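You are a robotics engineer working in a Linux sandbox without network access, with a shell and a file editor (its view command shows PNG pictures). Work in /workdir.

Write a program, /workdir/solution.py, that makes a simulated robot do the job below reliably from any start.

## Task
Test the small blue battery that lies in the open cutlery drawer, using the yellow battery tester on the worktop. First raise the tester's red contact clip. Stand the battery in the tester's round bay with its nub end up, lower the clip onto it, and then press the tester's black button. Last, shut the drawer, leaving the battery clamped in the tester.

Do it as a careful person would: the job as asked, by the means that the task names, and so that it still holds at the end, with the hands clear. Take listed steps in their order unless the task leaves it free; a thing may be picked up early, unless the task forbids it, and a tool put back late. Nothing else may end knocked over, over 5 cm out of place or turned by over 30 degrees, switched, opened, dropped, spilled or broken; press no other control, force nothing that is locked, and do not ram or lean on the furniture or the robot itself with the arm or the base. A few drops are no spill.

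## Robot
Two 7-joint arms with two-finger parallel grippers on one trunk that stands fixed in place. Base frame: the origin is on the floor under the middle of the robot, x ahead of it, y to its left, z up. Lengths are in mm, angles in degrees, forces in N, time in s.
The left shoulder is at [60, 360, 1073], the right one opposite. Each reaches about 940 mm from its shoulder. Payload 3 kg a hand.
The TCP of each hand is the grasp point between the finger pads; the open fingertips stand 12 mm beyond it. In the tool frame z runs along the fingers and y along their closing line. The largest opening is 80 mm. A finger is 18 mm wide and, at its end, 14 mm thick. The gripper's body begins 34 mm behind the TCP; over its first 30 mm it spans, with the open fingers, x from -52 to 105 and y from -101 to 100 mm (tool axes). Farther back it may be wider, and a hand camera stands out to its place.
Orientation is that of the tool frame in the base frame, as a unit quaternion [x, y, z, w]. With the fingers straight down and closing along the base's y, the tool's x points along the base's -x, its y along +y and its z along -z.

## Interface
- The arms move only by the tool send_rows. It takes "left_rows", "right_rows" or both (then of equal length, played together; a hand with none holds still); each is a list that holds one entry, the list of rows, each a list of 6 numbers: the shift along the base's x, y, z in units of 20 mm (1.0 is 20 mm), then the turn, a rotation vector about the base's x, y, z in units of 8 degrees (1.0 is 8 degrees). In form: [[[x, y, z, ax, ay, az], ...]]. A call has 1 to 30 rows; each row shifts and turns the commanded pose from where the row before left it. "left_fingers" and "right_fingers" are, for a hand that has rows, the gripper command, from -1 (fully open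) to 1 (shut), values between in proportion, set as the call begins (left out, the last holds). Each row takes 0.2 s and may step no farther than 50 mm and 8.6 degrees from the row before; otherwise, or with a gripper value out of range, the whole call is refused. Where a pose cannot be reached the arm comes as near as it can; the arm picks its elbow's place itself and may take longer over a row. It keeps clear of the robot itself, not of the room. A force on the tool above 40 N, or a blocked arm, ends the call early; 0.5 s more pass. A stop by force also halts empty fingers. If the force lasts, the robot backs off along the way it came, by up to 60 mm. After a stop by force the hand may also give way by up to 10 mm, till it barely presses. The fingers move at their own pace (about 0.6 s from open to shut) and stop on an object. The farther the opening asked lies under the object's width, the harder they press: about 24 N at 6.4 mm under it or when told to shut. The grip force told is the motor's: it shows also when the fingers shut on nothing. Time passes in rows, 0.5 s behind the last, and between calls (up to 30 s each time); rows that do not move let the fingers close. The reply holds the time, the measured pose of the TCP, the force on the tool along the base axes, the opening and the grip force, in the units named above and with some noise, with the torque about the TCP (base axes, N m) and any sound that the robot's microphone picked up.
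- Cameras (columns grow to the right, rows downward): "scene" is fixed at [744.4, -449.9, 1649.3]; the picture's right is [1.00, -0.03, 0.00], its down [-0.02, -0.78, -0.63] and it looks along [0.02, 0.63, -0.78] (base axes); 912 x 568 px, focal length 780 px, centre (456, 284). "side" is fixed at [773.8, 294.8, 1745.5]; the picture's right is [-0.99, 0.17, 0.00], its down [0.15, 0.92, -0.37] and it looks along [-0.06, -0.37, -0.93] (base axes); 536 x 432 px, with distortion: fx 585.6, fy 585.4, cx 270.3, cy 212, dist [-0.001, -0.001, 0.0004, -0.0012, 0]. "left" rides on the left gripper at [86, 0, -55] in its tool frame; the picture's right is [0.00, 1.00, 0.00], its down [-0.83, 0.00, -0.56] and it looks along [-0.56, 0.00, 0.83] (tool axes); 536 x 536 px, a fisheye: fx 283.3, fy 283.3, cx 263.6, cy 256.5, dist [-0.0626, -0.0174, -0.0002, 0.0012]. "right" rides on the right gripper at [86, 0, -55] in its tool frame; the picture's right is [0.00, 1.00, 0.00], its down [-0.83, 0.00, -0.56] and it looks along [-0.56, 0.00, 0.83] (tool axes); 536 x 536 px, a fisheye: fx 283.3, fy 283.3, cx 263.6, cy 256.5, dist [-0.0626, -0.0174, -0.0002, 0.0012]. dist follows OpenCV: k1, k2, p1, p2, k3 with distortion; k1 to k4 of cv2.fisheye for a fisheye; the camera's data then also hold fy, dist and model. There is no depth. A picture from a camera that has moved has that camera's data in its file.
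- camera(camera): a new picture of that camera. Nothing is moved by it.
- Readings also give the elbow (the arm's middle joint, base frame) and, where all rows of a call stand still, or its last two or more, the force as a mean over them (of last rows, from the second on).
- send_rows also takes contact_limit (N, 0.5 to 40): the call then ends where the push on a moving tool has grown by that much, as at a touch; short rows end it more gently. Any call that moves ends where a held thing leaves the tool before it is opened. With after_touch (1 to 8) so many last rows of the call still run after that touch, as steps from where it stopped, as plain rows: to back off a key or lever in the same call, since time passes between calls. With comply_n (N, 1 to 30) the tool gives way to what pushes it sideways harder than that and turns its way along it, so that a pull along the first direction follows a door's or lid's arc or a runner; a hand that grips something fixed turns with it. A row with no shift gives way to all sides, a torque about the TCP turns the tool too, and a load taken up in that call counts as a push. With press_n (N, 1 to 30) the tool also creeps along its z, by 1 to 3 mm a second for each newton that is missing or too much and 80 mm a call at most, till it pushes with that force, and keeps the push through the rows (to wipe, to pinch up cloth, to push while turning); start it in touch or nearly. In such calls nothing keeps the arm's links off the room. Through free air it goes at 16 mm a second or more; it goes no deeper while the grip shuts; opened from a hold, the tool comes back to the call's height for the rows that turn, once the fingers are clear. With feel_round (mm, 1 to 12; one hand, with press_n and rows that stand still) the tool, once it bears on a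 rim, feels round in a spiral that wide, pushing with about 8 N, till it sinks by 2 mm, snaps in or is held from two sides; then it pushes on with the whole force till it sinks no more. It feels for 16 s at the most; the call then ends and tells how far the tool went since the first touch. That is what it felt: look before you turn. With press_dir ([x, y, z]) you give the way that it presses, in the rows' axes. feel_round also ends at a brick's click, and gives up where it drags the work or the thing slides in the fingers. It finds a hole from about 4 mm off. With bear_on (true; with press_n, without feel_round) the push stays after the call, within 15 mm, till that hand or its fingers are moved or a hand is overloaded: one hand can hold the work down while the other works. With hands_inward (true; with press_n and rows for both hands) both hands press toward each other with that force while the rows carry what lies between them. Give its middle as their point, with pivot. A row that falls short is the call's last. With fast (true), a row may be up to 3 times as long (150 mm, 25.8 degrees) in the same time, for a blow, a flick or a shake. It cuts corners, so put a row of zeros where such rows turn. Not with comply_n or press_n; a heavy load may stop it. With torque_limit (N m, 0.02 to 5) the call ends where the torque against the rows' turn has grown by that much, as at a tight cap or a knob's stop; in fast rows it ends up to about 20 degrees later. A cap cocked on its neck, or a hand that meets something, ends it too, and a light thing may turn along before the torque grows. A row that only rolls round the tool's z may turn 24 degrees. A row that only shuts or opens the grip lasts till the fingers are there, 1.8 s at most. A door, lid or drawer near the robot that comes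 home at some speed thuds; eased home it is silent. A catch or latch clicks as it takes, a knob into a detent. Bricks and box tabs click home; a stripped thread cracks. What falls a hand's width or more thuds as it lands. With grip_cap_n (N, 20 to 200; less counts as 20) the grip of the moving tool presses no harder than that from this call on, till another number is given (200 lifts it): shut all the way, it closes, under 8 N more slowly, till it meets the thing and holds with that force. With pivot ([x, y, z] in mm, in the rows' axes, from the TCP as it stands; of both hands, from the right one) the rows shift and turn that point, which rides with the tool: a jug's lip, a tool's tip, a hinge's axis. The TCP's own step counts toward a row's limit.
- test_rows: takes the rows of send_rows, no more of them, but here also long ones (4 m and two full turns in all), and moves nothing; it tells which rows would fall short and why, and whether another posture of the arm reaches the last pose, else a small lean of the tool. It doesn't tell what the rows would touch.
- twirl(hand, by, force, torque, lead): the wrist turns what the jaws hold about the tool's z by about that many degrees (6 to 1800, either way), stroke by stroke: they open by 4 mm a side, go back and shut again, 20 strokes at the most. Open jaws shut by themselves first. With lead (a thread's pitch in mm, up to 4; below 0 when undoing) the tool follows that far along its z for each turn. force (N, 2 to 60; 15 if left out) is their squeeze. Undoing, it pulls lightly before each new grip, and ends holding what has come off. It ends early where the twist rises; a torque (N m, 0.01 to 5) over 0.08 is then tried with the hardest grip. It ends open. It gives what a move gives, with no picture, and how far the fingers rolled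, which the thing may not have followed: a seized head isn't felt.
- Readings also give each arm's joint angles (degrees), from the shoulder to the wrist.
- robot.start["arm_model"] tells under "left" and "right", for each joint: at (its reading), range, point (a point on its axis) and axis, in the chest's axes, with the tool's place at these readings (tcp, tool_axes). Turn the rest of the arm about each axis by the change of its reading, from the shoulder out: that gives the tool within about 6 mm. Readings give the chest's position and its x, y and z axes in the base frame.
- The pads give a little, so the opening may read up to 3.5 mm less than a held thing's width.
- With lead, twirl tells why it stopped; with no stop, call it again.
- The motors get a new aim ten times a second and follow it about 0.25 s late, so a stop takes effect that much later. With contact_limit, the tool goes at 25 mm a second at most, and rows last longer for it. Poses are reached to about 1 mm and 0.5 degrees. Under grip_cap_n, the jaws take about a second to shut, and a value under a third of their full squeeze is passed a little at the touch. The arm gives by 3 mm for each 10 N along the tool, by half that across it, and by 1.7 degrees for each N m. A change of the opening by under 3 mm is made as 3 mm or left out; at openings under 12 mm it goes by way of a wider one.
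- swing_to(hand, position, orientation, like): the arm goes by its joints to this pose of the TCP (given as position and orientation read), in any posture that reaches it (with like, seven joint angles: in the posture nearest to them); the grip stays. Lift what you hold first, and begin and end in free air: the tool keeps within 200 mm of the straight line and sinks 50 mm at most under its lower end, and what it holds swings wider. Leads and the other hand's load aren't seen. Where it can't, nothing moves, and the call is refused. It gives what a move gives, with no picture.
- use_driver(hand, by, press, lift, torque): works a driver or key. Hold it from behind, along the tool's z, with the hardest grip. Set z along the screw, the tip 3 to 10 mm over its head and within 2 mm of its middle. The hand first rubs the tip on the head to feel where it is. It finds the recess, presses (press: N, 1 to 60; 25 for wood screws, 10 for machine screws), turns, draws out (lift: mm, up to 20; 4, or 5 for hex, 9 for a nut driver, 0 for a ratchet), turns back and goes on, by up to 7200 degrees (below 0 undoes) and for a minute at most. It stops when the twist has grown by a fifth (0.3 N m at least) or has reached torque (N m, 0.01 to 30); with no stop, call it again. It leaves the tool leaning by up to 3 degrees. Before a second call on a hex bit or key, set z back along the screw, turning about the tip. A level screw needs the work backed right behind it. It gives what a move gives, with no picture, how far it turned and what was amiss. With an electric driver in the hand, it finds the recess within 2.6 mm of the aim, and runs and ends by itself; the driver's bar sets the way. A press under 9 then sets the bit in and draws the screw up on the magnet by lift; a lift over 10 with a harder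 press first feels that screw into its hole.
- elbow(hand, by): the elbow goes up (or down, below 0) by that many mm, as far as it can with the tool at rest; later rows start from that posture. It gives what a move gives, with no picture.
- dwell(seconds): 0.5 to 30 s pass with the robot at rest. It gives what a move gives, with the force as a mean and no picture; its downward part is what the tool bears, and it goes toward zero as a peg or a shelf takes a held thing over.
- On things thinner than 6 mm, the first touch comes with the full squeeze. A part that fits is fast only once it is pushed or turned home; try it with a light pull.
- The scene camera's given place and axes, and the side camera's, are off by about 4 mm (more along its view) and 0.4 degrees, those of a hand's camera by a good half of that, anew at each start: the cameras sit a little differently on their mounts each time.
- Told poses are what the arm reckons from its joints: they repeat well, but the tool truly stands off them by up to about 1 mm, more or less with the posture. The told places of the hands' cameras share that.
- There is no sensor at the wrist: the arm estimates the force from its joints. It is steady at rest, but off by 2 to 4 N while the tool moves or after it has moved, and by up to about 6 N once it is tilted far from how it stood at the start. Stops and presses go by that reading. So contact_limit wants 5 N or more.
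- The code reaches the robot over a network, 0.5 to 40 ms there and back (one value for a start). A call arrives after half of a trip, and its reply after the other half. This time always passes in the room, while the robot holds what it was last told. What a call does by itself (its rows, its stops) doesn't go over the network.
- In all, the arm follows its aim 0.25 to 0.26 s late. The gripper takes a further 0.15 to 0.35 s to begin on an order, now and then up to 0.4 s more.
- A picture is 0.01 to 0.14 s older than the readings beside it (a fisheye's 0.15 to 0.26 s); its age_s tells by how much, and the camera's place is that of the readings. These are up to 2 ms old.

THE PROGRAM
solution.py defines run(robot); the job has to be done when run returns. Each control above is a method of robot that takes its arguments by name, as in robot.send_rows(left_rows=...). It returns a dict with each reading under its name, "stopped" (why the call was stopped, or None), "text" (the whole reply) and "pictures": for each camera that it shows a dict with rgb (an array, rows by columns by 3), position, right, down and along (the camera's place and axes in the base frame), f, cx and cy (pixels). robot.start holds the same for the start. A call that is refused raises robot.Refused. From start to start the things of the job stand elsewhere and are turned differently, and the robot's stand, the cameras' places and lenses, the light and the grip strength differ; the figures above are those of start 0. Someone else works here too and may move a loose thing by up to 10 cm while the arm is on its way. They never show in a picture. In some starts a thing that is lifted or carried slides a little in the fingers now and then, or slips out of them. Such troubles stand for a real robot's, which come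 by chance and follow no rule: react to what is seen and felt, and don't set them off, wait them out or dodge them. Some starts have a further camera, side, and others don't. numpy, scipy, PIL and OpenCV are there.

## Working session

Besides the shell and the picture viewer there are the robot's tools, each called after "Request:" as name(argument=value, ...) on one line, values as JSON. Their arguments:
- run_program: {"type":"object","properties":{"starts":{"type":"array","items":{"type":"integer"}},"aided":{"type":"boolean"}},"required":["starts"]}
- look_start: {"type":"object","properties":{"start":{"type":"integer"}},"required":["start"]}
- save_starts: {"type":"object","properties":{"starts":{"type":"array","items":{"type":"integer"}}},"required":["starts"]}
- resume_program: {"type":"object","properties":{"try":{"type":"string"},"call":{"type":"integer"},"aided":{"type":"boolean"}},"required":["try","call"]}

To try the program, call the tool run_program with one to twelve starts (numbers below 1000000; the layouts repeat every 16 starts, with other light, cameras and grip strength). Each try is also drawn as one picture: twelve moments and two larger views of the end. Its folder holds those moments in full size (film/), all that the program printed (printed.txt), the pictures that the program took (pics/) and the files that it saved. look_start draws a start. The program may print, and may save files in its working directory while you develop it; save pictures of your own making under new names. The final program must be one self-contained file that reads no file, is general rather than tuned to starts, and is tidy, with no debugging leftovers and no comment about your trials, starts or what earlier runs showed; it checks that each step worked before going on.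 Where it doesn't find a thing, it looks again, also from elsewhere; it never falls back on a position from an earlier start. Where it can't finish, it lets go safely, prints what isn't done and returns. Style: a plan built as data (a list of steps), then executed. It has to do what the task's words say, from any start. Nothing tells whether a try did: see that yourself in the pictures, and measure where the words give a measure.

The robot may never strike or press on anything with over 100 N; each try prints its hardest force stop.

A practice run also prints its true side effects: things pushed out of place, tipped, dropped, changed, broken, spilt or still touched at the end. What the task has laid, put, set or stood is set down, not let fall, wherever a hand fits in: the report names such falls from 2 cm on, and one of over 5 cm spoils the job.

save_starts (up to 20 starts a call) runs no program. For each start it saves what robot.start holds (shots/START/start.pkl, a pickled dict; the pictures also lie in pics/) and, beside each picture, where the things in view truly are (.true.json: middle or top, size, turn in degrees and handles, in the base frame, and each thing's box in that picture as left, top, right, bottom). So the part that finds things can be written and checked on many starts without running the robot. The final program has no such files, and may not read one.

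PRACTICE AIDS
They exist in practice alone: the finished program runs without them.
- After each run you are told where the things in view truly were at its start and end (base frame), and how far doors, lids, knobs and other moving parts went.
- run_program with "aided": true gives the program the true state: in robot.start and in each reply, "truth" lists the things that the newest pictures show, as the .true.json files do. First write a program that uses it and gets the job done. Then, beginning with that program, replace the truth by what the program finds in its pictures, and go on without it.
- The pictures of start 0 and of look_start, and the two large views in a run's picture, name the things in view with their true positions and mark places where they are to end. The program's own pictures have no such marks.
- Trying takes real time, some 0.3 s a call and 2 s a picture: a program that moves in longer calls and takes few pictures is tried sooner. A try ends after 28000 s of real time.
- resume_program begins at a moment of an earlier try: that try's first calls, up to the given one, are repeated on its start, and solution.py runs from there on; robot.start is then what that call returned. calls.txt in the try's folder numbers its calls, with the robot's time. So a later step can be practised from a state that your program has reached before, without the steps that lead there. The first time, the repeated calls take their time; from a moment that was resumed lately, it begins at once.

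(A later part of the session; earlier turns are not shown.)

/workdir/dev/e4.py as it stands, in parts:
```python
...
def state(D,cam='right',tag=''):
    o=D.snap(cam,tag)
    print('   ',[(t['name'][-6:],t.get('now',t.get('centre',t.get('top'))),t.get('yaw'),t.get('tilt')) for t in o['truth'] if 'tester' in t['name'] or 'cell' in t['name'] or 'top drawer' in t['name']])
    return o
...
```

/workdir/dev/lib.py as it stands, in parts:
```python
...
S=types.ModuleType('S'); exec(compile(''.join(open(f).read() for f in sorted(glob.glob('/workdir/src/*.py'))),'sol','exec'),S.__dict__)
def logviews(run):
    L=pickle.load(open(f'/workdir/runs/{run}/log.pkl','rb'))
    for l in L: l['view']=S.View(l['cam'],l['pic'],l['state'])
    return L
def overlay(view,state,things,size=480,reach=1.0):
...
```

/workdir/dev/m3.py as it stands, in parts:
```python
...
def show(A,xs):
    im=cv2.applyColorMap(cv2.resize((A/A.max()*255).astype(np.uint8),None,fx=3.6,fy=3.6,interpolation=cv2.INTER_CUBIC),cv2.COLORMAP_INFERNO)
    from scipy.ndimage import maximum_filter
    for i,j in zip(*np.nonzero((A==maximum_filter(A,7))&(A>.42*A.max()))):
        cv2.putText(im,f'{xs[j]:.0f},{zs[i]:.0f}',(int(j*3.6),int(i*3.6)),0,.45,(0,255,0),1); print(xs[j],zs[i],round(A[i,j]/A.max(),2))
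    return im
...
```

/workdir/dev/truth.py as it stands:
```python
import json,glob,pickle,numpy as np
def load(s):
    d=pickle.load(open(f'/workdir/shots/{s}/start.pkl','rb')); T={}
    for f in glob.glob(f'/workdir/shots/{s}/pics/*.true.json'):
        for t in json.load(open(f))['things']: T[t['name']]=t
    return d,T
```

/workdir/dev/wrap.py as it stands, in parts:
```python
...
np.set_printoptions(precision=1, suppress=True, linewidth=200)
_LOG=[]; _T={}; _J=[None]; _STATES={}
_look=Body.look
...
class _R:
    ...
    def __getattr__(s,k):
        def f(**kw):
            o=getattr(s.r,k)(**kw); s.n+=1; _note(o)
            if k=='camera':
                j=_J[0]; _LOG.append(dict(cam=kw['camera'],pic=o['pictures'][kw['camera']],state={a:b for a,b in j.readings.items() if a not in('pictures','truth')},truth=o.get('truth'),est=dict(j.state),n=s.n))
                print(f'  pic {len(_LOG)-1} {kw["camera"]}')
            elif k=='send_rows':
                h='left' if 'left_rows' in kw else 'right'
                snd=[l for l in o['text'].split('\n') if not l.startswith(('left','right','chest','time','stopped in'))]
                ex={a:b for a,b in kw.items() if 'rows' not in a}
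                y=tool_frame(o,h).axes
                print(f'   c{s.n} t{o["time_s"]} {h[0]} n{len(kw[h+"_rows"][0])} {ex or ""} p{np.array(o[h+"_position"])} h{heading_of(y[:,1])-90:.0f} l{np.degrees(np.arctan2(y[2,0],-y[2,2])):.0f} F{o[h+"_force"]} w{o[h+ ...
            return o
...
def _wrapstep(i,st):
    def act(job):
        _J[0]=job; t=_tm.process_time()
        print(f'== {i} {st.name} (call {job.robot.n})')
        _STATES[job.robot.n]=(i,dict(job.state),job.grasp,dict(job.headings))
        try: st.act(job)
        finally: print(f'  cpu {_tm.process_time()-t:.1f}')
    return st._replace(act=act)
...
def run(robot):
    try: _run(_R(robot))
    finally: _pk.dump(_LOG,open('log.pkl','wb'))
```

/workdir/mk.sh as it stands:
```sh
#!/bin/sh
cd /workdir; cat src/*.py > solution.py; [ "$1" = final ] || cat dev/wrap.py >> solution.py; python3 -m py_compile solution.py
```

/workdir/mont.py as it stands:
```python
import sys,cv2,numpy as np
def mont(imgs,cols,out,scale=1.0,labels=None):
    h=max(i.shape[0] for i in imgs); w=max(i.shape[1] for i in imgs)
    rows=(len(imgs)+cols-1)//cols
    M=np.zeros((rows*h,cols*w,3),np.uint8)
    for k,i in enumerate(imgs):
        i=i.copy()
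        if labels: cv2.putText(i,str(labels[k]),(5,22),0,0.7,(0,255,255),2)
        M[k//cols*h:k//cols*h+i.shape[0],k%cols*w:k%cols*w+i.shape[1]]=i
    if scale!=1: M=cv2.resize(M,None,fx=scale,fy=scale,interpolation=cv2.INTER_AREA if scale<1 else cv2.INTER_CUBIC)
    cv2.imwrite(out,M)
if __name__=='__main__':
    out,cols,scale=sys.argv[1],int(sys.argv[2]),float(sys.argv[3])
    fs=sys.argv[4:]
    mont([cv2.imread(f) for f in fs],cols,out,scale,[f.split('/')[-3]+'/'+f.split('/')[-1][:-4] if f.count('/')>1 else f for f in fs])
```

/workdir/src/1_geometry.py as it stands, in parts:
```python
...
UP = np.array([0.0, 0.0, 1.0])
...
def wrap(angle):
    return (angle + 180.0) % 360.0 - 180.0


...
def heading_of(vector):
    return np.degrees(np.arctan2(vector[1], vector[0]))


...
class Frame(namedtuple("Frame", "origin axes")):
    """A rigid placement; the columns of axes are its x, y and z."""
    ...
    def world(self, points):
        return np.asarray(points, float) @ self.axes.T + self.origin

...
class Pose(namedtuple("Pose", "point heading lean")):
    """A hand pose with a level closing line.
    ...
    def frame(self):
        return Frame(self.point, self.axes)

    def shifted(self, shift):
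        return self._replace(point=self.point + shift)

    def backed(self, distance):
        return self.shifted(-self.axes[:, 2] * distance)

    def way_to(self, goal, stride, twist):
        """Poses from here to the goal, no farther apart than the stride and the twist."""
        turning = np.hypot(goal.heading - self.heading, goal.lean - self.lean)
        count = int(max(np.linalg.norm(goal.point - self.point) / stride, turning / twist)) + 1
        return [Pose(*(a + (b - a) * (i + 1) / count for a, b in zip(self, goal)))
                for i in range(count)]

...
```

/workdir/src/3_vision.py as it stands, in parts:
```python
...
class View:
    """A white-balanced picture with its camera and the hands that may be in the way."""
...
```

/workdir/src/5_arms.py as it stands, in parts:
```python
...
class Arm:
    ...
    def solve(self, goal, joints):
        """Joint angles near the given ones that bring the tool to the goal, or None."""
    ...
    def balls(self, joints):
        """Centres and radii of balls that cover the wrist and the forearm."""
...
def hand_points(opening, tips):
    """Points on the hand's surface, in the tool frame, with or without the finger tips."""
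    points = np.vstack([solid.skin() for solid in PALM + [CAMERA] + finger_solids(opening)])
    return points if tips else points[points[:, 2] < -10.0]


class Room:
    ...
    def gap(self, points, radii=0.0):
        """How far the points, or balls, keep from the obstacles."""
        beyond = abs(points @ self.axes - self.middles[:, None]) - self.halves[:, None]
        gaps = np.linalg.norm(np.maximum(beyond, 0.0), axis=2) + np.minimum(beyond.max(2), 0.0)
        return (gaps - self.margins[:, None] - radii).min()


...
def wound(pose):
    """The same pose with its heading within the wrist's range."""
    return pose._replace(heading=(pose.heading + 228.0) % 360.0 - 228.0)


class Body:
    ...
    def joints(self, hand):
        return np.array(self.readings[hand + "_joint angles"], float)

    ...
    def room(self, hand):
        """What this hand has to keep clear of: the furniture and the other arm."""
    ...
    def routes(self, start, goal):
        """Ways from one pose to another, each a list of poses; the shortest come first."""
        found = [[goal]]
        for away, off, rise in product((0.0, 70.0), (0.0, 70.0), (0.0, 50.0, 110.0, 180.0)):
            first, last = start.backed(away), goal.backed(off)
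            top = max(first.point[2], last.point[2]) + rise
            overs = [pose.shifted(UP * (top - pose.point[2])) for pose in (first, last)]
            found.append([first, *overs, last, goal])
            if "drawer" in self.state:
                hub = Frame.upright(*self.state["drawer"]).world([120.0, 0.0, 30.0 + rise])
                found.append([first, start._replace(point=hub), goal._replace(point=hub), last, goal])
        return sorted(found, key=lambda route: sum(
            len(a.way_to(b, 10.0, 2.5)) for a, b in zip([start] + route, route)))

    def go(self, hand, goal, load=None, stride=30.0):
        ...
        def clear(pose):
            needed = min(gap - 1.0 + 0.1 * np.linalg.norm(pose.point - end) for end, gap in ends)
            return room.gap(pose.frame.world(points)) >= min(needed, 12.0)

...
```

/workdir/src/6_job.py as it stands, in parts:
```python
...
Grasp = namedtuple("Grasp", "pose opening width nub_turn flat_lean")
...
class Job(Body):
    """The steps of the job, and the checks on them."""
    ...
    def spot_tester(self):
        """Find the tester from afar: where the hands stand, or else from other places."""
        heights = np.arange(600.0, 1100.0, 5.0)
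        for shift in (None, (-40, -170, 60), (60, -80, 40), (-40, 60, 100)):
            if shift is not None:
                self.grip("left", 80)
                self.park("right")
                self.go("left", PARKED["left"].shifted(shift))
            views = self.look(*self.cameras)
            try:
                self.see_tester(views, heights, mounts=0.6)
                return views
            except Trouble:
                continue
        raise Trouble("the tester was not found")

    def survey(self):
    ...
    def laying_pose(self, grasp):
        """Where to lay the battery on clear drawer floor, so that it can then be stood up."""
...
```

Request:
run_program(starts=[3], aided=true)

```text
start 3: the program ran to its end; ended at 79 s after 48 calls; force stops 0; side effects: blue cell is still touched; picture: runs/006_start3/film.png
truly, at the start (base frame, mm): battery tester contact clip middle [803.0, 29.0, 993.0], turned to -0.0 degrees (shut 0.0, open 110.0); alkaline cell middle [577.0, -66.0, 785.0], turned 159.0 degrees; battery tester bay top [805.0, 26.0, 940.0], turned -150.0 degrees; battery tester button middle [785.0, 60.0, 939.0], slid to -0.0 (shut 0.0, open 2.0); galley top drawer middle [678.0, -41.0, 792.0], slid to 300.0 (shut 0.0, open 377.0); microwave power dial middle [901.0, 367.0, 1094.0], turned to 180.0 degrees (shut 0.0, open 180.0); microwave timer dial middle [901.0, 367.0, 1002.0], turned to 0.0 degrees (shut 0.0, open 300.0); battery tester needle middle [856.0, 66.0, 940.0], turned to 0.0 degrees (shut 0.0, open 96.0); battery tester middle [830.0, 58.0, 948.0], turned -150.0 degrees; microwave door middle [883.0, 583.0, 1044.0], turned to 0.0 degrees (shut 0.0, open 100.0); fork middle [622.0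, 132.0, 780.0], turned -92.0 degrees; fork middle [625.0, 92.0, 780.0], turned -91.0 degrees
truly, at the end (base frame, mm): battery tester contact clip middle [816.0, 7.0, 1010.0], turned to 100.4 degrees (shut 0.0, open 110.0); alkaline cell middle [606.0, -2.0, 810.0], turned -131.0 degrees; battery tester bay top [805.0, 26.0, 940.0], turned -150.0 degrees; battery tester button middle [785.0, 60.0, 939.0], slid to -0.0 (shut 0.0, open 2.0); galley top drawer middle [678.0, -41.0, 792.0], slid to 300.0 (shut 0.0, open 377.0); fork middle [617.0, 51.0, 780.0], turned -91.0 degrees; fork middle [625.0, 92.0, 780.0], turned -91.0 degrees; fork middle [622.0, 132.0, 780.0], turned -92.0 degrees; dessert spoon middle [617.0, -158.0, 783.0], turned -89.0 degrees; dessert spoon middle [633.0, -211.0, 783.0], turned -89.0 degrees; battery tester middle [830.0, 58.0, 948.0], turned -150.0 degrees; battery tester needle middle [856.0, 66.0, 940.0], turned to 0.0 degrees (shut 0.0, open 96.0); galley second drawer middle [978.0, -41.0, 673.0], slid to 0.0 (shut 0.0, open 377.0)
truly, parts that move: battery tester contact clip turns from 0 (shut) to 110 (open) degrees: -0 at the start, -0 to 100.4 on the way, 100.4 at the end; battery tester button slides from 0 (shut) to 2 (open) mm: -0 at the start, -0 to -0 on the way, -0 at the end; galley top drawer slides from 0 (shut) to 377 (open) mm: 300 at the start, 300 to 300 on the way, 300 at the end; microwave power dial turns from 0 (shut) to 180 (open) degrees: 180 at the start, 180 to 180 on the way, 180 at the end; microwave timer dial turns from 0 (shut) to 300 (open) degrees: 0 at the start, 0 to 0 on the way, 0 at the end; battery tester needle turns from 0 (shut) to 96 (open) degrees: 0 at the start, 0 to 0 on the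 way, 0 at the end; microwave door turns from 0 (shut) to 100 (open) degrees: 0 at the start, 0 to 0 on the way, 0 at the end; galley second drawer slides from 0 (shut) to 377 (open) mm: 0 at the start, 0 to 0 on the way, 0 at the end
 47  38]  
  pic 9 left
   c30 t44.0 l n5  p[ 508.8 -113.9  989.2] h0 l-3 F[0.1, -0.7, 0.9] w79.8 J[ 50  22  -4 102  -1  55  48]  
  pic 10 left
  fit  cell [576.6 -65.7 785.1] nub 159 rise 2 [err [-0.4  0.3  0.1]] {'cell': 0.98}
  fit  cell [576.8 -65.8 784.9] nub 159 rise 0 [err [-0.2  0.2 -0.1]] {'cell': 0.98}
  cpu 0.4
== 3 lay the battery handy (call 32)
   c33 t52.3 l n29  p[587.5 -70.5 836.9] h-201 l-14 F[1.2, 0.5, 1.6] w79.8 J[  17   52   28   80  -20   68 -153]  
   c34 t54.8 l n6 {'left_fingers': 0.35} p[587.  -70.5 836.4] h-201 l-14 F[1.7, -0.7, 1.2] w26.2 J[  17   52   29   80  -19   68 -153]  
  pic 11 left
  fit  cell [599.7 -10.6 784.9] nub -118 rise 0 [err [ 0.7  0.4 -0.1]] {'cell': 0.85}
   c37 t57.8 l n2  p[587.  -70.3 886.4] h-201 l-14 F[1.5, -0.2, -0.3] w26.2 J[  16   47   30   80  -18   72 -153]  
   c38 t64.3 l n30  p[608.   -7.  885.9] h2 l22 F[1.5, -1.3, 1.7] w26.2 J[34 42 -4 81 14 76 26]  
   c39 t66.3 l n7  p[614.6   6.3 886.5] h50 l30 F[0.3, -1.0, 1.1] w26.2 J[29 36 -4 94 36 63 55]  
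   c40 t67.2 l n2  p[614.2   7.1 832.8] h49 l30 F[1.3, -0.7, 2.4] w26.2 J[29 42 -4 94 38 59 52]  
   c41 t69.3 l n6 {'left_fingers': 0.22499999999999998} p[613.9   6.9 832.7] h49 l30 F[1.3, -0.4, 1.5] w31.5 J[29 42 -4 94 37 59 52]  
  pic 12 left
  fit  cell [598.9 -10.6 784.9] nub -119 rise 0 [err [-0.1  0.4 -0.1]] {'cell': 0.94}
   c44 t72.9 l n9 {'contact_limit': 7.0} p[600.2  -9.8 799.2] h49 l30 F[1.5, 1.0, 2.0] w31.5 J[31 45 -4 94 40 56 51]  
   c45 t75.5 l n12 {'contact_limit': 6.0} p[599.5  -9.9 793.5] h49 l30 F[0.9, -1.0, 2.3] w31.5 J[31 45 -4 94 40 55 50] STOP stopped in row 10 (left hand): the force on the tool changed by as much as was asked; the  
   c46 t76.2 l n1  p[599.8  -9.9 794.4] h49 l30 F[1.5, -0.8, 2.0] w31.5 J[31 45 -4 94 40 55 50]  
   c47 t78.3 l n6 {'left_fingers': 1.0} p[599.8  -9.8 794.4] h49 l30 F[1.4, -0.8, 2.2] w12.9 J[31 45 -4 94 40 55 50]  
   c48 t79.5 l n3  p[607.2  -0.6 819.1] h50 l30 F[1.4, -0.1, 2.2] w12.9 J[31 43 -4 94 39 57 51]  
  cpu 7.9
Could not lay the battery handy: there is no clear way for the left hand.
== 2 find the battery (call 48)
  cpu 6.4
Could not find the battery: there is no clear way for the left hand.
== 2 find the battery (call 48)
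  cpu 6.5
Could not find the battery: there is no clear way for the left hand.
Not done: find the battery; lay the battery handy; take the battery by its nub end; stand the battery in the bay; lower the clip; press the button; shut the drawer; take the hands away
```

```bash
cd /workdir; head -62 runs/006_start3/printed.txt | cut -c1-230
```

```text
== 0 find the tester and the drawer (call 0)
  pic 0 scene
  pic 1 right
  pic 2 left
  pic 3 side
  fit tester [806.2  24.8 907.7  30.3] clip -2 [err [ 1.2 -1.2 -2.3  0.3] clip -0.0] rm[-0.8 -1.1  0.4] lm[1.  1.4 0.3] {'tester': 0.77, 'clip': 0.95}
   c5 t2.5 r n4  p[ 559.3 -340.1 1180.2] h-0 l0 F[1.8, 0.3, -0.5] w80.2 J[  2 -11   0 115   0  76   2]  
   c6 t5.4 l n11  p[ 786.   111.2 1007.7] h-60 l-38 F[-0.7, -0.4, 1.3] w80.2 J[ -5  34  26  93  25  30 -66]  
  pic 4 left
  fit tester [803.3  27.3 907.6  29.4] clip -1 [err [-1.7  1.3 -2.4 -0.6] clip -0.0] {'tester': 0.79, 'clip': 0.95}
   c9 t8.9 l n9  p[ 759.5   52.2 1018.6] h1 l-28 F[-0.1, -0.9, 0.8] w80.2 J[ 43  32 -22  93  -3  32  30]  
  pic 5 left
  fit tester [801.2  25.8 908.7  29.8] clip -1 [err [-3.8 -0.2 -1.3 -0.2] clip -0.0] {'tester': 0.7, 'clip': 0.94}
   c12 t11.3 l n2  p[ 759.6   52.9 1070.2] h0 l-28 F[0.0, 0.0, -0.2] w80.2 J[ 43  28 -22  90  -3  38  29]  
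   c13 t15.6 l n19  p[ 778.9  149.9 1070.2] h-250 l45 F[0.2, -2.1, 1.5] w80.2 J[ 23  28 -16  90  60  55  86]  
   c14 t17.0 l n3  p[ 796.4  103.1 1020.4] h-250 l45 F[0.2, -1.4, 1.5] w80.2 J[ 24  36 -14  84  63  51  86]  
  pic 6 left
  fit tester [805.3  23.8 912.4  29.8] clip -1 [err [ 0.3 -2.2  2.4 -0.2] clip -0.0] {'tester': 0.87, 'clip': 0.78}
  fit tester [804.5  25.8 909.9  29.9] clip -1 [err [-0.5 -0.2 -0.1 -0.1] clip -0.0] lm[0.3 2.4 1.8] {'tester': 0.79, 'clip': 0.81}
  drawer (array([479.5, -44.1, 909.9,   0. ]), np.float64(279.0), np.float32(0.4843152)) [ 1.5 -3.1 -0.1  0. ]
  cpu 2.3
== 1 raise the clip (call 16)
   c17 t21.0 l n6 {'left_fingers': 1.0} p[ 796.3  103.1 1020.8] h-250 l45 F[0.0, -1.2, 1.1] w0.0 J[ 24  36 -14  84  63  51  86]  
   c18 t22.3 l n3  p[770.6  84.3 982.5] h-240 l60 F[0.6, -0.4, 1.1] w0.0 J[21 32 -4 97 93 37 64]  
  pic 7 left
  fit tester [804.4  26.  909.9  30. ] clip -1 [err [-0.6  0.  -0.1  0. ] clip -0.0] {'tester': 0.74, 'clip': 0.98}
   c21 t24.6 l n3  p[782.8  62.4 977.1] h-240 l60 F[-1.1, 0.0, 0.5] w0.0 J[22 36 -4 92 92 36 66]  
   c22 t31.1 l n30 {'contact_limit': 10.0} p[ 809.1   20.  1019.6] h-240 l60 F[-1.0, 0.3, 0.6] w0.0 J[25 39 -4 82 85 34 78]  
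   c23 t33.2 l n8  p[ 773.4   80.9 1028.9] h-240 l60 F[-1.1, -0.6, -1.2] w0.0 J[23 29 -6 96 88 37 70]  
  pic 8 left
  fit tester [804.3  26.  909.9  30.3] clip 99 [err [-0.7  0.  -0.1  0.3] clip 100.4] {'tester': 0.79, 'clip': 0.92}
  cpu 0.4
== 2 find the battery (call 25)
   c26 t36.7 l n6 {'left_fingers': -1.0} p[ 773.6   80.6 1028.9] h-240 l60 F[-1.1, -0.5, -1.1] w79.8 J[23 29 -6 96 88 38 71]  
   c27 t41.4 l n20  p[507.2  26.2 991.3] h-0 l-3 F[1.3, -1.0, 1.0] w79.8 J[ 42   6  -5 124  -2  47  38]  
  pic 9 left
   c30 t44.0 l n5  p[ 508.8 -113.9  989.2] h0 l-3 F[0.1, -0.7, 0.9] w79.8 J[ 50  22  -4 102  -1  55  48]  
  pic 10 left
  fit  cell [576.6 -65.7 785.1] nub 159 rise 2 [err [-0.4  0.3  0.1]] {'cell': 0.98}
  fit  cell [576.8 -65.8 784.9] nub 159 rise 0 [err [-0.2  0.2 -0.1]] {'cell': 0.98}
  cpu 0.4
== 3 lay the battery handy (call 32)
   c33 t52.3 l n29  p[587.5 -70.5 836.9] h-201 l-14 F[1.2, 0.5, 1.6] w79.8 J[  17   52   28   80  -20   68 -153]  
   c34 t54.8 l n6 {'left_fingers': 0.35} p[587.  -70.5 836.4] h-201 l-14 F[1.7, -0.7, 1.2] w26.2 J[  17   52   29   80  -19   68 -153]  
  pic 11 left
  fit  cell [599.7 -10.6 784.9] nub -118 rise 0 [err [ 0.7  0.4 -0.1]] {'cell': 0.85}
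   c37 t57.8 l n2  p[587.  -70.3 886.4] h-201 l-14 F[1.5, -0.2, -0.3] w26.2 J[  16   47   30   80  -18   72 -153]  
   c38 t64.3 l n30  p[608.   -7.  885.9] h2 l22 F[1.5, -1.3, 1.7] w26.2 J[34 42 -4 81 14 76 26]  
   c39 t66.3 l n7  p[614.6   6.3 886.5] h50 l30 F[0.3, -1.0, 1.1] w26.2 J[29 36 -4 94 36 63 55]  
   c40 t67.2 l n2  p[614.2   7.1 832.8] h49 l30 F[1.3, -0.7, 2.4] w26.2 J[29 42 -4 94 38 59 52]  
   c41 t69.3 l n6 {'left_fingers': 0.22499999999999998} p[613.9   6.9 832.7] h49 l30 F[1.3, -0.4, 1.5] w31.5 J[29 42 -4 94 37 59 52]  
  pic 12 left
  fit  cell [598.9 -10.6 784.9] nub -119 rise 0 [err [-0.1  0.4 -0.1]] {'cell': 0.94}
   c44 t72.9 l n9 {'contact_limit': 7.0} p[600.2  -9.8 799.2] h49 l30 F[1.5, 1.0, 2.0] w31.5 J[31 45 -4 94 40 56 51]  
   c45 t75.5 l n12 {'contact_limit': 6.0} p[599.5  -9.9 793.5] h49 l30 F[0.9, -1.0, 2.3] w31.5 J[31 45 -4 94 40 55 50] STOP stopped in row 10 (left hand): the force on the tool changed by as much as was asked; the  
   c46 t76.2 l n1  p[599.8  -9.9 794.4] h49 l30 F[1.5, -0.8, 2.0] w31.5 J[31 45 -4 94 40 55 50]  
   c47 t78.3 l n6 {'left_fingers': 1.0} p[599.8  -9.8 794.4] h49 l30 F[1.4, -0.8, 2.2] w12.9 J[31 45 -4 94 40 55 50]  
   c48 t79.5 l n3  p[607.2  -0.6 819.1] h50 l30 F[1.4, -0.1, 2.2] w12.9 J[31 43 -4 94 39 57 51]  
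  cpu 7.9
Could not lay the battery handy: there is no clear way for the left hand.
== 2 find the battery (call 48)
  cpu 6.4
```

```bash
cd /workdir; python3 - <<'E'
s=open('dev/wrap.py').read()
s=s.replace("""        finally: print(f'  cpu""","""        except Trouble:
            _FAIL.append(dict(step=i,readings={a:b for a,b in job.readings.items() if a not in('pictures','truth')},state=dict(job.state),grasp=job.grasp and (tuple(job.grasp.pose),*job.grasp[1:]),headings=dict(job.headings),tb=_tb.format_exc()))
            raise
        finally: print(f'  cpu""")
s=s.replace("_LOG=[];","_LOG=[]; _FAIL=[];")
s=s.replace("finally: _pk.dump(_LOG,open('log.pkl','wb'))","finally: _pk.dump(_LOG,open('log.pkl','wb')); _pk.dump((_FAIL,{k:v for k,v in robot.start.items() if k!='pictures'}),open('fail.pkl','wb'))")
s=s.replace("h{heading_of(y[:,1])-90:.0f}","h{(heading_of(y[:,1])-90+228)%360-228:.0f}")
open('dev/wrap.py','w').write(s)
E
cd dev; cat > g1.py <<'E'
from lib import *
from truth import load
from scipy.spatial.transform import Rotation as R
d,T=load(3); L=logviews('006_start3')
class Rb: start=d
J=S.Job(Rb); J.state=dict(L[-1]['est']); J.readings=dict(L[-1]['state']); J.drawer_views=[L[9]['view'],L[10]['view']]
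p=S.Pose(np.array([607.2,-.6,819.1]),50,30)
J.readings.update({'left_position':p.point,'left_orientation':R.from_matrix(p.axes).as_quat(),'left_width':12.9,'left_joint angles':[31,43,-4,94,39,57,51]}); J.headings['left']=50
J.grasp=S.Grasp(p,31,14,180,30)
pose,m,n=J.laying_pose(J.grasp); print(pose,m,n)
goal=S.wound(pose.shifted(22*S.UP)); room=J.room('left'); pts=np.vstack([S.hand_points(13,True),J.load()])
print([room.gap(q.frame.world(pts)) for q in (p,goal)])
for route in J.routes(p,goal)[::4]:
    poses=[q for a,b in zip([p]+route,route) for q in a.way_to(b,12,4)]
    g=[room.gap(q.frame.world(pts)) for q in poses]
    j=J.joints('left'); msg='ok'
    for k,q in enumerate(poses):
        j2=J.arms['left'].solve(q.frame,j)
        if j2 is None: msg=f'ik {k} {q} {j}'; break
        j=j2
        if room.gap(*J.arms['left'].balls(j))<0: msg=f'ball {k} {q}'; break
    print(len(route),len(poses),round(min(g),1),np.argmin(g),msg)
E
python3 g1.py
```

```text
Pose(point=array([627.01, -89.1 , 793.8 ]), heading=np.float64(-95.0), lean=30) [627.01 -89.1  784.91] [0.09 1.   0.  ]
[np.float64(17.88638756316132), np.float64(9.150362613924946)]
1 37 9.2 36 ik 20 Pose(point=array([618.45, -50.83, 817.23]), heading=np.float64(-32.29729729729729), lean=30.0) [ 35.67  73.72  -1.6   34.54   4.85 101.56   6.15]
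5 51 9.2 49 ik 26 Pose(point=array([628.25, -36.12, 879.72]), heading=np.float64(-28.378378378378372), lean=30.0) [ 33.74  66.89  -1.41  37.93   5.7  104.87   8.46]
5 59 9.2 57 ik 29 Pose(point=array([628.32, -33.  , 929.72]), heading=np.float64(-24.459459459459453), lean=30.0) [ 32.77  64.02  -0.99  35.93   7.05 109.41  12.17]
5 65 7.1 61 ok
5 69 9.2 67 ik 32 Pose(point=array([628.46, -26.77, 989.72]), heading=np.float64(-16.621621621621628), lean=30.0) [ 31.07  60.62  -0.79  33.54  10.42 114.26  19.7 ]
5 72 8.0 69 ok
5 80 8.4 77 ik 38 Pose(point=array([ 599.51,  -44.1 , 1049.91]), heading=np.float64(-16.621621621621628), lean=30.0) [ 32.88  56.07   0.46  33.    11.12 118.79  23.5 ]
5 82 9.2 81 ik 38 Pose(point=array([ 599.51,  -44.1 , 1049.91]), heading=np.float64(-16.621621621621628), lean=30.0) [ 32.88  56.07   0.46  33.    11.12 118.79  23.5 ]
5 93 9.2 92 ik 39 Pose(point=array([ 599.51,  -44.1 , 1119.91]), heading=np.float64(2.9729729729729755), lean=30.0) [ 30.25  50.9   -0.04  33.    20.28 119.16  43.46]
```

```bash
cd /workdir; python3 - <<'E'
s=open('src/5_arms.py').read()
a=s.index("        found = [[goal]]"); b=s.index("        return sorted(found, key=lambda route")
s=s[:a]+'''        found = [[goal]]
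        for away, off, rise, upright in product((0.0, 70.0), (0.0, 70.0), (0.0, 50.0, 110.0, 180.0),
                                                (False, True)):
            first, last = start.backed(away), goal.backed(off)
            ends = [pose._replace(lean=0.0) if upright else pose for pose in (first, last)]
            top = max(first.point[2], last.point[2]) + rise
            overs = [pose.shifted(UP * (top - pose.point[2])) for pose in ends]
            found.append([first, *overs, last, goal])
            if "drawer" in self.state:
                hub = Frame.upright(*self.state["drawer"]).world([120.0, 0.0, 30.0 + rise])
                found.append([first, *(pose._replace(point=hub) for pose in ends), last, goal])
'''+s[b:]
s=s.replace("gap - 1.0 + 0.1 * np","gap - 1.5 + 0.05 * np").replace("min(needed, 12.0)","min(needed, 10.0)")
open('src/5_arms.py','w').write(s)
E
./mk.sh
```

```text
(no output)
```

Request:
run_program(starts=[3], aided=true)

```text
start 3: the program ran to its end; ended at 172 s after 91 calls; force stops 0; side effects: none; picture: runs/007_start3/film.png
truly, at the start (base frame, mm): battery tester contact clip middle [803.0, 29.0, 993.0], turned to -0.0 degrees (shut 0.0, open 110.0); alkaline cell middle [577.0, -66.0, 785.0], turned 159.0 degrees; battery tester bay top [805.0, 26.0, 940.0], turned -150.0 degrees; battery tester button middle [785.0, 60.0, 939.0], slid to -0.0 (shut 0.0, open 2.0); galley top drawer middle [678.0, -41.0, 792.0], slid to 300.0 (shut 0.0, open 377.0); microwave power dial middle [901.0, 367.0, 1094.0], turned to 180.0 degrees (shut 0.0, open 180.0); microwave timer dial middle [901.0, 367.0, 1002.0], turned to 0.0 degrees (shut 0.0, open 300.0); battery tester needle middle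 [856.0, 66.0, 940.0], turned to 0.0 degrees (shut 0.0, open 96.0); battery tester middle [830.0, 58.0, 948.0], turned -150.0 degrees; microwave door middle [883.0, 583.0, 1044.0], turned to 0.0 degrees (shut 0.0, open 100.0); fork middle [622.0, 132.0, 780.0], turned -92.0 degrees; fork middle [625.0, 92.0, 780.0], turned -91.0 degrees
truly, at the end (base frame, mm): battery tester contact clip middle [816.0, 6.0, 1010.0], turned to 101.4 degrees (shut 0.0, open 110.0); alkaline cell middle [577.0, -66.0, 785.0], turned 159.0 degrees; battery tester bay top [805.0, 26.0, 940.0], turned -150.0 degrees; battery tester button middle [785.0, 59.0, 939.0], slid to -0.0 (shut 0.0, open 2.0); galley top drawer middle [678.0, -41.0, 792.0], slid to 300.0 (shut 0.0, open 377.0); dessert spoon middle [617.0, -158.0, 783.0], turned -89.0 degrees; fork middle [617.0, 51.0, 780.0], turned -91.0 degrees; dessert spoon middle [633.0, -211.0, 783.0], turned -89.0 degrees; fork middle [625.0, 92.0, 780.0], turned -91.0 degrees; fork middle [622.0, 132.0, 780.0], turned -92.0 degrees; battery tester middle [830.0, 58.0, 948.0], turned -150.0 degrees; battery tester needle middle [856.0, 66.0, 940.0], turned to 0.0 degrees (shut 0.0, open 96.0); galley second drawer middle [978.0, -41.0, 673.0], slid to 0.0 (shut 0.0, open 377.0)
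truly, parts that move: battery tester contact clip turns from 0 (shut) to 110 (open) degrees: -0 at the start, -0 to 101.4 on the way, 101.4 at the end; battery tester button slides from 0 (shut) to 2 (open) mm: -0 at the start, -0 to -0 on the way, -0 at the end; galley top drawer slides from 0 (shut) to 377 (open) mm: 300 at the start, 300 to 300 on the way, 300 at the end; microwave power dial turns from 0 (shut) to 180 (open) degrees: 180 at the start, 180 to 180 on the way, 180 at the end; microwave timer dial turns from 0 (shut) to 300 (open) degrees: 0 at the start, 0 to 0 on the way, 0 at the end; battery tester needle turns from 0 (shut) to 96 (open) degrees: 0 at the start, 0 to 0 on the way, 0 at the end; microwave door turns from 0 (shut) to 100 (open) degrees: 0 at the start, 0 to 0 on the way, 0 at the end; galley second drawer slides from 0 (shut) to 377 (open) mm: 0 at the start, 0 to 0 on the way, 0 at the end
5, -1.2, 1.3] w26.2 J[   4   61   50   78  -40   74 -144]  
  pic 20 left
  fit  cell [588.7 -71.4 791.4] nub -21 rise 0 [err [11.7 -5.4  6.4]] {'cell': 0.36}
  cpu 0.7
Could not lay the battery handy: the battery was not seen.
== 2 find the battery (call 69)
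   c70 t127.8 l n6 {'left_fingers': -1.0} p[586.7 -70.5 836.4] h-202 l-14 F[1.6, -1.3, 1.4] w79.8 J[   4   61   50   78  -40   74 -144]  
   c71 t134.3 l n29  p[508.5  24.9 990.3] h0 l-3 F[1.4, -0.7, -0.5] w79.8 J[  6   7  32 124  -8  48  43]  
  pic 21 left
   c74 t136.9 l n5  p[ 507.5 -113.4  990.9] h-0 l-3 F[1.0, -0.5, 1.2] w79.8 J[ 19  24  32 102 -18  56  58]  
  pic 22 left
  fit  cell [576.3 -65.6 785.8] nub 159 rise 2 [err [-0.7  0.4  0.8]] {'cell': 0.99}
  fit  cell [576.8 -65.6 784.9] nub 159 rise 0 [err [-0.2  0.4 -0.1]] {'cell': 0.98}
  cpu 0.4
== 3 lay the battery handy (call 76)
   c77 t145.0 l n29  p[588.4 -70.7 836.6] h-201 l-14 F[0.6, 0.8, 2.2] w79.8 J[   1   65   56   77  -45   77 -141]  
   c78 t147.6 l n6 {'left_fingers': 0.35} p[588.5 -70.4 836.6] h-201 l-14 F[1.2, 0.0, 0.9] w26.2 J[   1   65   56   78  -45   77 -141]  
  pic 23 left
  fit  cell [583.6 -69.3 791.4] nub -20 rise 0 [err [ 6.6 -3.3  6.4]] {'cell': 0.4}
  cpu 0.7
Could not lay the battery handy: the battery was not seen.
== 2 find the battery (call 80)
   c81 t151.0 l n6 {'left_fingers': -1.0} p[588.6 -70.4 836.6] h-201 l-14 F[1.1, -0.2, 0.9] w80.2 J[   1   65   56   78  -45   77 -141]  
   c82 t157.5 l n29  p[508.   25.2 990.4] h-0 l-3 F[1.6, -0.9, -0.8] w80.2 J[ -3   8  41 124 -10  48  43]  
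  pic 24 left
   c85 t160.2 l n5  p[ 508.5 -113.6  990. ] h0 l-3 F[0.0, 0.5, -0.1] w80.2 J[ 12  27  40 101 -23  58  62]  
  pic 25 left
  fit  cell [576.1 -65.7 785.9] nub 159 rise 2 [err [-0.9  0.3  0.9]] {'cell': 0.98}
  fit  cell [576.7 -65.7 784.9] nub 159 rise 0 [err [-0.3  0.3 -0.1]] {'cell': 0.97}
  cpu 0.4
== 3 lay the battery handy (call 87)
   c88 t168.2 l n29  p[586.2 -69.5 836.1] h-202 l-14 F[0.6, -0.7, 1.3] w80.2 J[  -1   68   60   78  -50   79 -140]  
   c89 t170.6 l n6 {'left_fingers': 0.35} p[586.1 -69.8 836.4] h-202 l-14 F[0.6, -0.2, 1.5] w25.8 J[  -1   68   60   78  -50   79 -140]  
  pic 26 left
  fit  cell [586.4 -70.6 791.4] nub -20 rise 0 [err [ 9.4 -4.6  6.4]] {'cell': 0.34}
  cpu 0.6
Could not lay the battery handy: the battery was not seen.
Not done: lay the battery handy; take the battery by its nub end; stand the battery in the bay; lower the clip; press the button; shut the drawer; take the hands away
```

```bash
cd /workdir; sed -n '/^== 3/,$p' runs/007_start3/printed.txt | cut -c1-250 | sed 's/stopped in row/row/; s/: the force on the tool changed.*/ force/' | head -130
```

```text
== 3 lay the battery handy (call 32)
   c33 t52.2 l n29  p[587.3 -70.5 836.5] h-201 l-14 F[1.4, 0.2, 1.3] w79.8 J[  17   52   28   80  -19   68 -153]  
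   c34 t54.7 l n6 {'left_fingers': 0.35} p[587.3 -70.5 836.4] h-201 l-14 F[1.2, -0.2, 1.5] w26.2 J[  17   52   28   80  -19   68 -153]  
  pic 11 left
  fit  cell [588.8 -71.  791.4] nub -21 rise 0 [err [11.8 -5.   6.4]] {'cell': 0.39}
  cpu 0.8
Could not lay the battery handy: the battery was not seen.
== 2 find the battery (call 36)
   c37 t58.1 l n6 {'left_fingers': -1.0} p[587.3 -70.5 836.4] h-201 l-14 F[1.1, -0.2, 1.4] w80.2 J[  17   52   28   80  -19   68 -153]  
   c38 t64.7 l n29  p[508.6  24.9 990.6] h0 l-3 F[0.5, -0.1, -0.1] w80.2 J[ 33   6   5 124  -2  48  39]  
  pic 12 left
   c41 t67.3 l n5  p[ 507.9 -114.5  990.1] h0 l-3 F[0.8, -1.0, 0.5] w80.2 J[ 40  22   8 102  -7  55  51]  
  pic 13 left
  fit  cell [576.2 -65.6 785.7] nub 159 rise 2 [err [-0.8  0.4  0.7]] {'cell': 0.98}
  fit  cell [576.8 -65.6 784.9] nub 159 rise 0 [err [-0.2  0.4 -0.1]] {'cell': 0.97}
  cpu 0.4
== 3 lay the battery handy (call 43)
   c44 t75.4 l n29  p[586.3 -70.3 836.9] h-202 l-14 F[1.9, -0.5, 1.4] w80.2 J[  12   54   36   79  -27   70 -150]  
   c45 t77.9 l n6 {'left_fingers': 0.35} p[586.3 -70.1 836.8] h-202 l-14 F[1.1, -0.3, 1.3] w25.5 J[  12   54   36   79  -27   70 -150]  
  pic 14 left
  fit  cell [587.5 -70.9 791.4] nub -20 rise 0 [err [10.5 -4.9  6.4]] {'cell': 0.4}
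  cpu 0.7
Could not lay the battery handy: the battery was not seen.
== 2 find the battery (call 47)
   c48 t81.5 l n6 {'left_fingers': -1.0} p[586.3 -70.1 836.8] h-202 l-14 F[1.0, -0.3, 1.3] w79.4 J[  12   54   36   79  -27   70 -150]  
   c49 t88.0 l n29  p[508.   25.2 990. ] h0 l-3 F[1.0, -0.4, 0.5] w79.4 J[ 24   6  14 124  -4  48  40]  
  pic 15 left
   c52 t90.7 l n5  p[ 507.6 -114.9  990.3] h0 l-3 F[0.0, -0.8, 0.3] w79.4 J[ 33  22  16 102 -11  55  54]  
  pic 16 left
  fit  cell [576.5 -65.7 785.4] nub 159 rise 2 [err [-0.5  0.3  0.4]] {'cell': 0.99}
  fit  cell [576.8 -65.8 784.9] nub 159 rise 0 [err [-0.2  0.2 -0.1]] {'cell': 0.99}
  cpu 0.4
== 3 lay the battery handy (call 54)
   c55 t98.8 l n29  p[586.4 -70.4 837. ] h-202 l-14 F[0.4, -0.4, 1.8] w79.4 J[   8   57   43   79  -33   71 -147]  
   c56 t101.1 l n6 {'left_fingers': 0.35} p[586.4 -70.6 836.5] h-202 l-14 F[1.9, -0.3, 1.8] w26.6 J[   8   57   43   79  -33   71 -146]  
  pic 17 left
  fit  cell [588.3 -71.2 791.4] nub -21 rise 0 [err [11.3 -5.2  6.4]] {'cell': 0.36}
  cpu 0.7
Could not lay the battery handy: the battery was not seen.
== 2 find the battery (call 58)
   c59 t104.5 l n6 {'left_fingers': -1.0} p[586.4 -70.6 836.5] h-202 l-14 F[1.9, -0.2, 1.8] w80.2 J[   8   57   43   79  -33   71 -146]  
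   c60 t111.0 l n29  p[508.4  24.8 990.6] h0 l-3 F[0.1, -0.1, 0.1] w80.2 J[ 16   7  22 124  -6  47  42]  
  pic 18 left
   c63 t113.7 l n5  p[ 508.5 -114.4  989.5] h0 l-3 F[0.4, 0.0, 0.3] w80.2 J[ 26  23  23 101 -14  56  56]  
  pic 19 left
  fit  cell [575.9 -65.6 786. ] nub 159 rise 2 [err [-1.1  0.4  1. ]] {'cell': 0.97}
  fit  cell [576.5 -65.7 784.9] nub 159 rise 0 [err [-0.5  0.3 -0.1]] {'cell': 0.97}
  cpu 0.4
== 3 lay the battery handy (call 65)
   c66 t121.8 l n29  p[586.7 -70.4 836.3] h-202 l-14 F[1.4, -1.5, 1.0] w80.2 J[   4   61   50   78  -40   75 -144]  
   c67 t124.1 l n6 {'left_fingers': 0.35} p[586.6 -70.5 836.4] h-202 l-14 F[1.5, -1.2, 1.3] w26.2 J[   4   61   50   78  -40   74 -144]  
  pic 20 left
  fit  cell [588.7 -71.4 791.4] nub -21 rise 0 [err [11.7 -5.4  6.4]] {'cell': 0.36}
  cpu 0.7
Could not lay the battery handy: the battery was not seen.
== 2 find the battery (call 69)
   c70 t127.8 l n6 {'left_fingers': -1.0} p[586.7 -70.5 836.4] h-202 l-14 F[1.6, -1.3, 1.4] w79.8 J[   4   61   50   78  -40   74 -144]  
   c71 t134.3 l n29  p[508.5  24.9 990.3] h0 l-3 F[1.4, -0.7, -0.5] w79.8 J[  6   7  32 124  -8  48  43]  
  pic 21 left
   c74 t136.9 l n5  p[ 507.5 -113.4  990.9] h-0 l-3 F[1.0, -0.5, 1.2] w79.8 J[ 19  24  32 102 -18  56  58]  
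  pic 22 left
  fit  cell [576.3 -65.6 785.8] nub 159 rise 2 [err [-0.7  0.4  0.8]] {'cell': 0.99}
  fit  cell [576.8 -65.6 784.9] nub 159 rise 0 [err [-0.2  0.4 -0.1]] {'cell': 0.98}
  cpu 0.4
== 3 lay the battery handy (call 76)
   c77 t145.0 l n29  p[588.4 -70.7 836.6] h-201 l-14 F[0.6, 0.8, 2.2] w79.8 J[   1   65   56   77  -45   77 -141]  
   c78 t147.6 l n6 {'left_fingers': 0.35} p[588.5 -70.4 836.6] h-201 l-14 F[1.2, 0.0, 0.9] w26.2 J[   1   65   56   78  -45   77 -141]  
  pic 23 left
  fit  cell [583.6 -69.3 791.4] nub -20 rise 0 [err [ 6.6 -3.3  6.4]] {'cell': 0.4}
  cpu 0.7
Could not lay the battery handy: the battery was not seen.
== 2 find the battery (call 80)
   c81 t151.0 l n6 {'left_fingers': -1.0} p[588.6 -70.4 836.6] h-201 l-14 F[1.1, -0.2, 0.9] w80.2 J[   1   65   56   78  -45   77 -141]  
   c82 t157.5 l n29  p[508.   25.2 990.4] h-0 l-3 F[1.6, -0.9, -0.8] w80.2 J[ -3   8  41 124 -10  48  43]  
  pic 24 left
   c85 t160.2 l n5  p[ 508.5 -113.6  990. ] h0 l-3 F[0.0, 0.5, -0.1] w80.2 J[ 12  27  40 101 -23  58  62]  
  pic 25 left
  fit  cell [576.1 -65.7 785.9] nub 159 rise 2 [err [-0.9  0.3  0.9]] {'cell': 0.98}
  fit  cell [576.7 -65.7 784.9] nub 159 rise 0 [err [-0.3  0.3 -0.1]] {'cell': 0.97}
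  cpu 0.4
== 3 lay the battery handy (call 87)
   c88 t168.2 l n29  p[586.2 -69.5 836.1] h-202 l-14 F[0.6, -0.7, 1.3] w80.2 J[  -1   68   60   78  -50   79 -140]  
   c89 t170.6 l n6 {'left_fingers': 0.35} p[586.1 -69.8 836.4] h-202 l-14 F[0.6, -0.2, 1.5] w25.8 J[  -1   68   60   78  -50   79 -140]  
  pic 26 left
  fit  cell [586.4 -70.6 791.4] nub -20 rise 0 [err [ 9.4 -4.6  6.4]] {'cell': 0.34}
  cpu 0.6
Could not lay the battery handy: the battery was not seen.
Not done: lay the battery handy; take the battery by its nub end; stand the battery in the bay; lower the clip; press the button; shut the drawer; take the hands away
```

```bash
cd /workdir; cat > dev/show.py <<'E'
from lib import *
# show.py run idx... : pictures (with @ = overlay of the next estimate)
L=pickle.load(open(glob.glob(f'/workdir/runs/{sys.argv[1]}*')[0]+'/log.pkl','rb')); ims=[]
for a in sys.argv[2:]:
    i=int(a.strip('@tc')); l=L[i]
    if '@' in a:
        st=next((x['est'] for x in L[i+1:] if x['n']>l['n']+1),l['est'])
        ims.append(overlay(S.View(l['cam'],l['pic'],l['state']),st,['tester']*('t' in a)+['cell']*('c' in a),536))
    else: ims.append(np.ascontiguousarray(l['pic']['rgb'][...,::-1][:536,:536]))
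mont(ims,min(3,len(ims)),'/workdir/v/a.png',1.0 if len(ims)<4 else .8,sys.argv[2:])
E
cd dev; python3 show.py 007 9 10 11
```

```text
(no output)
```

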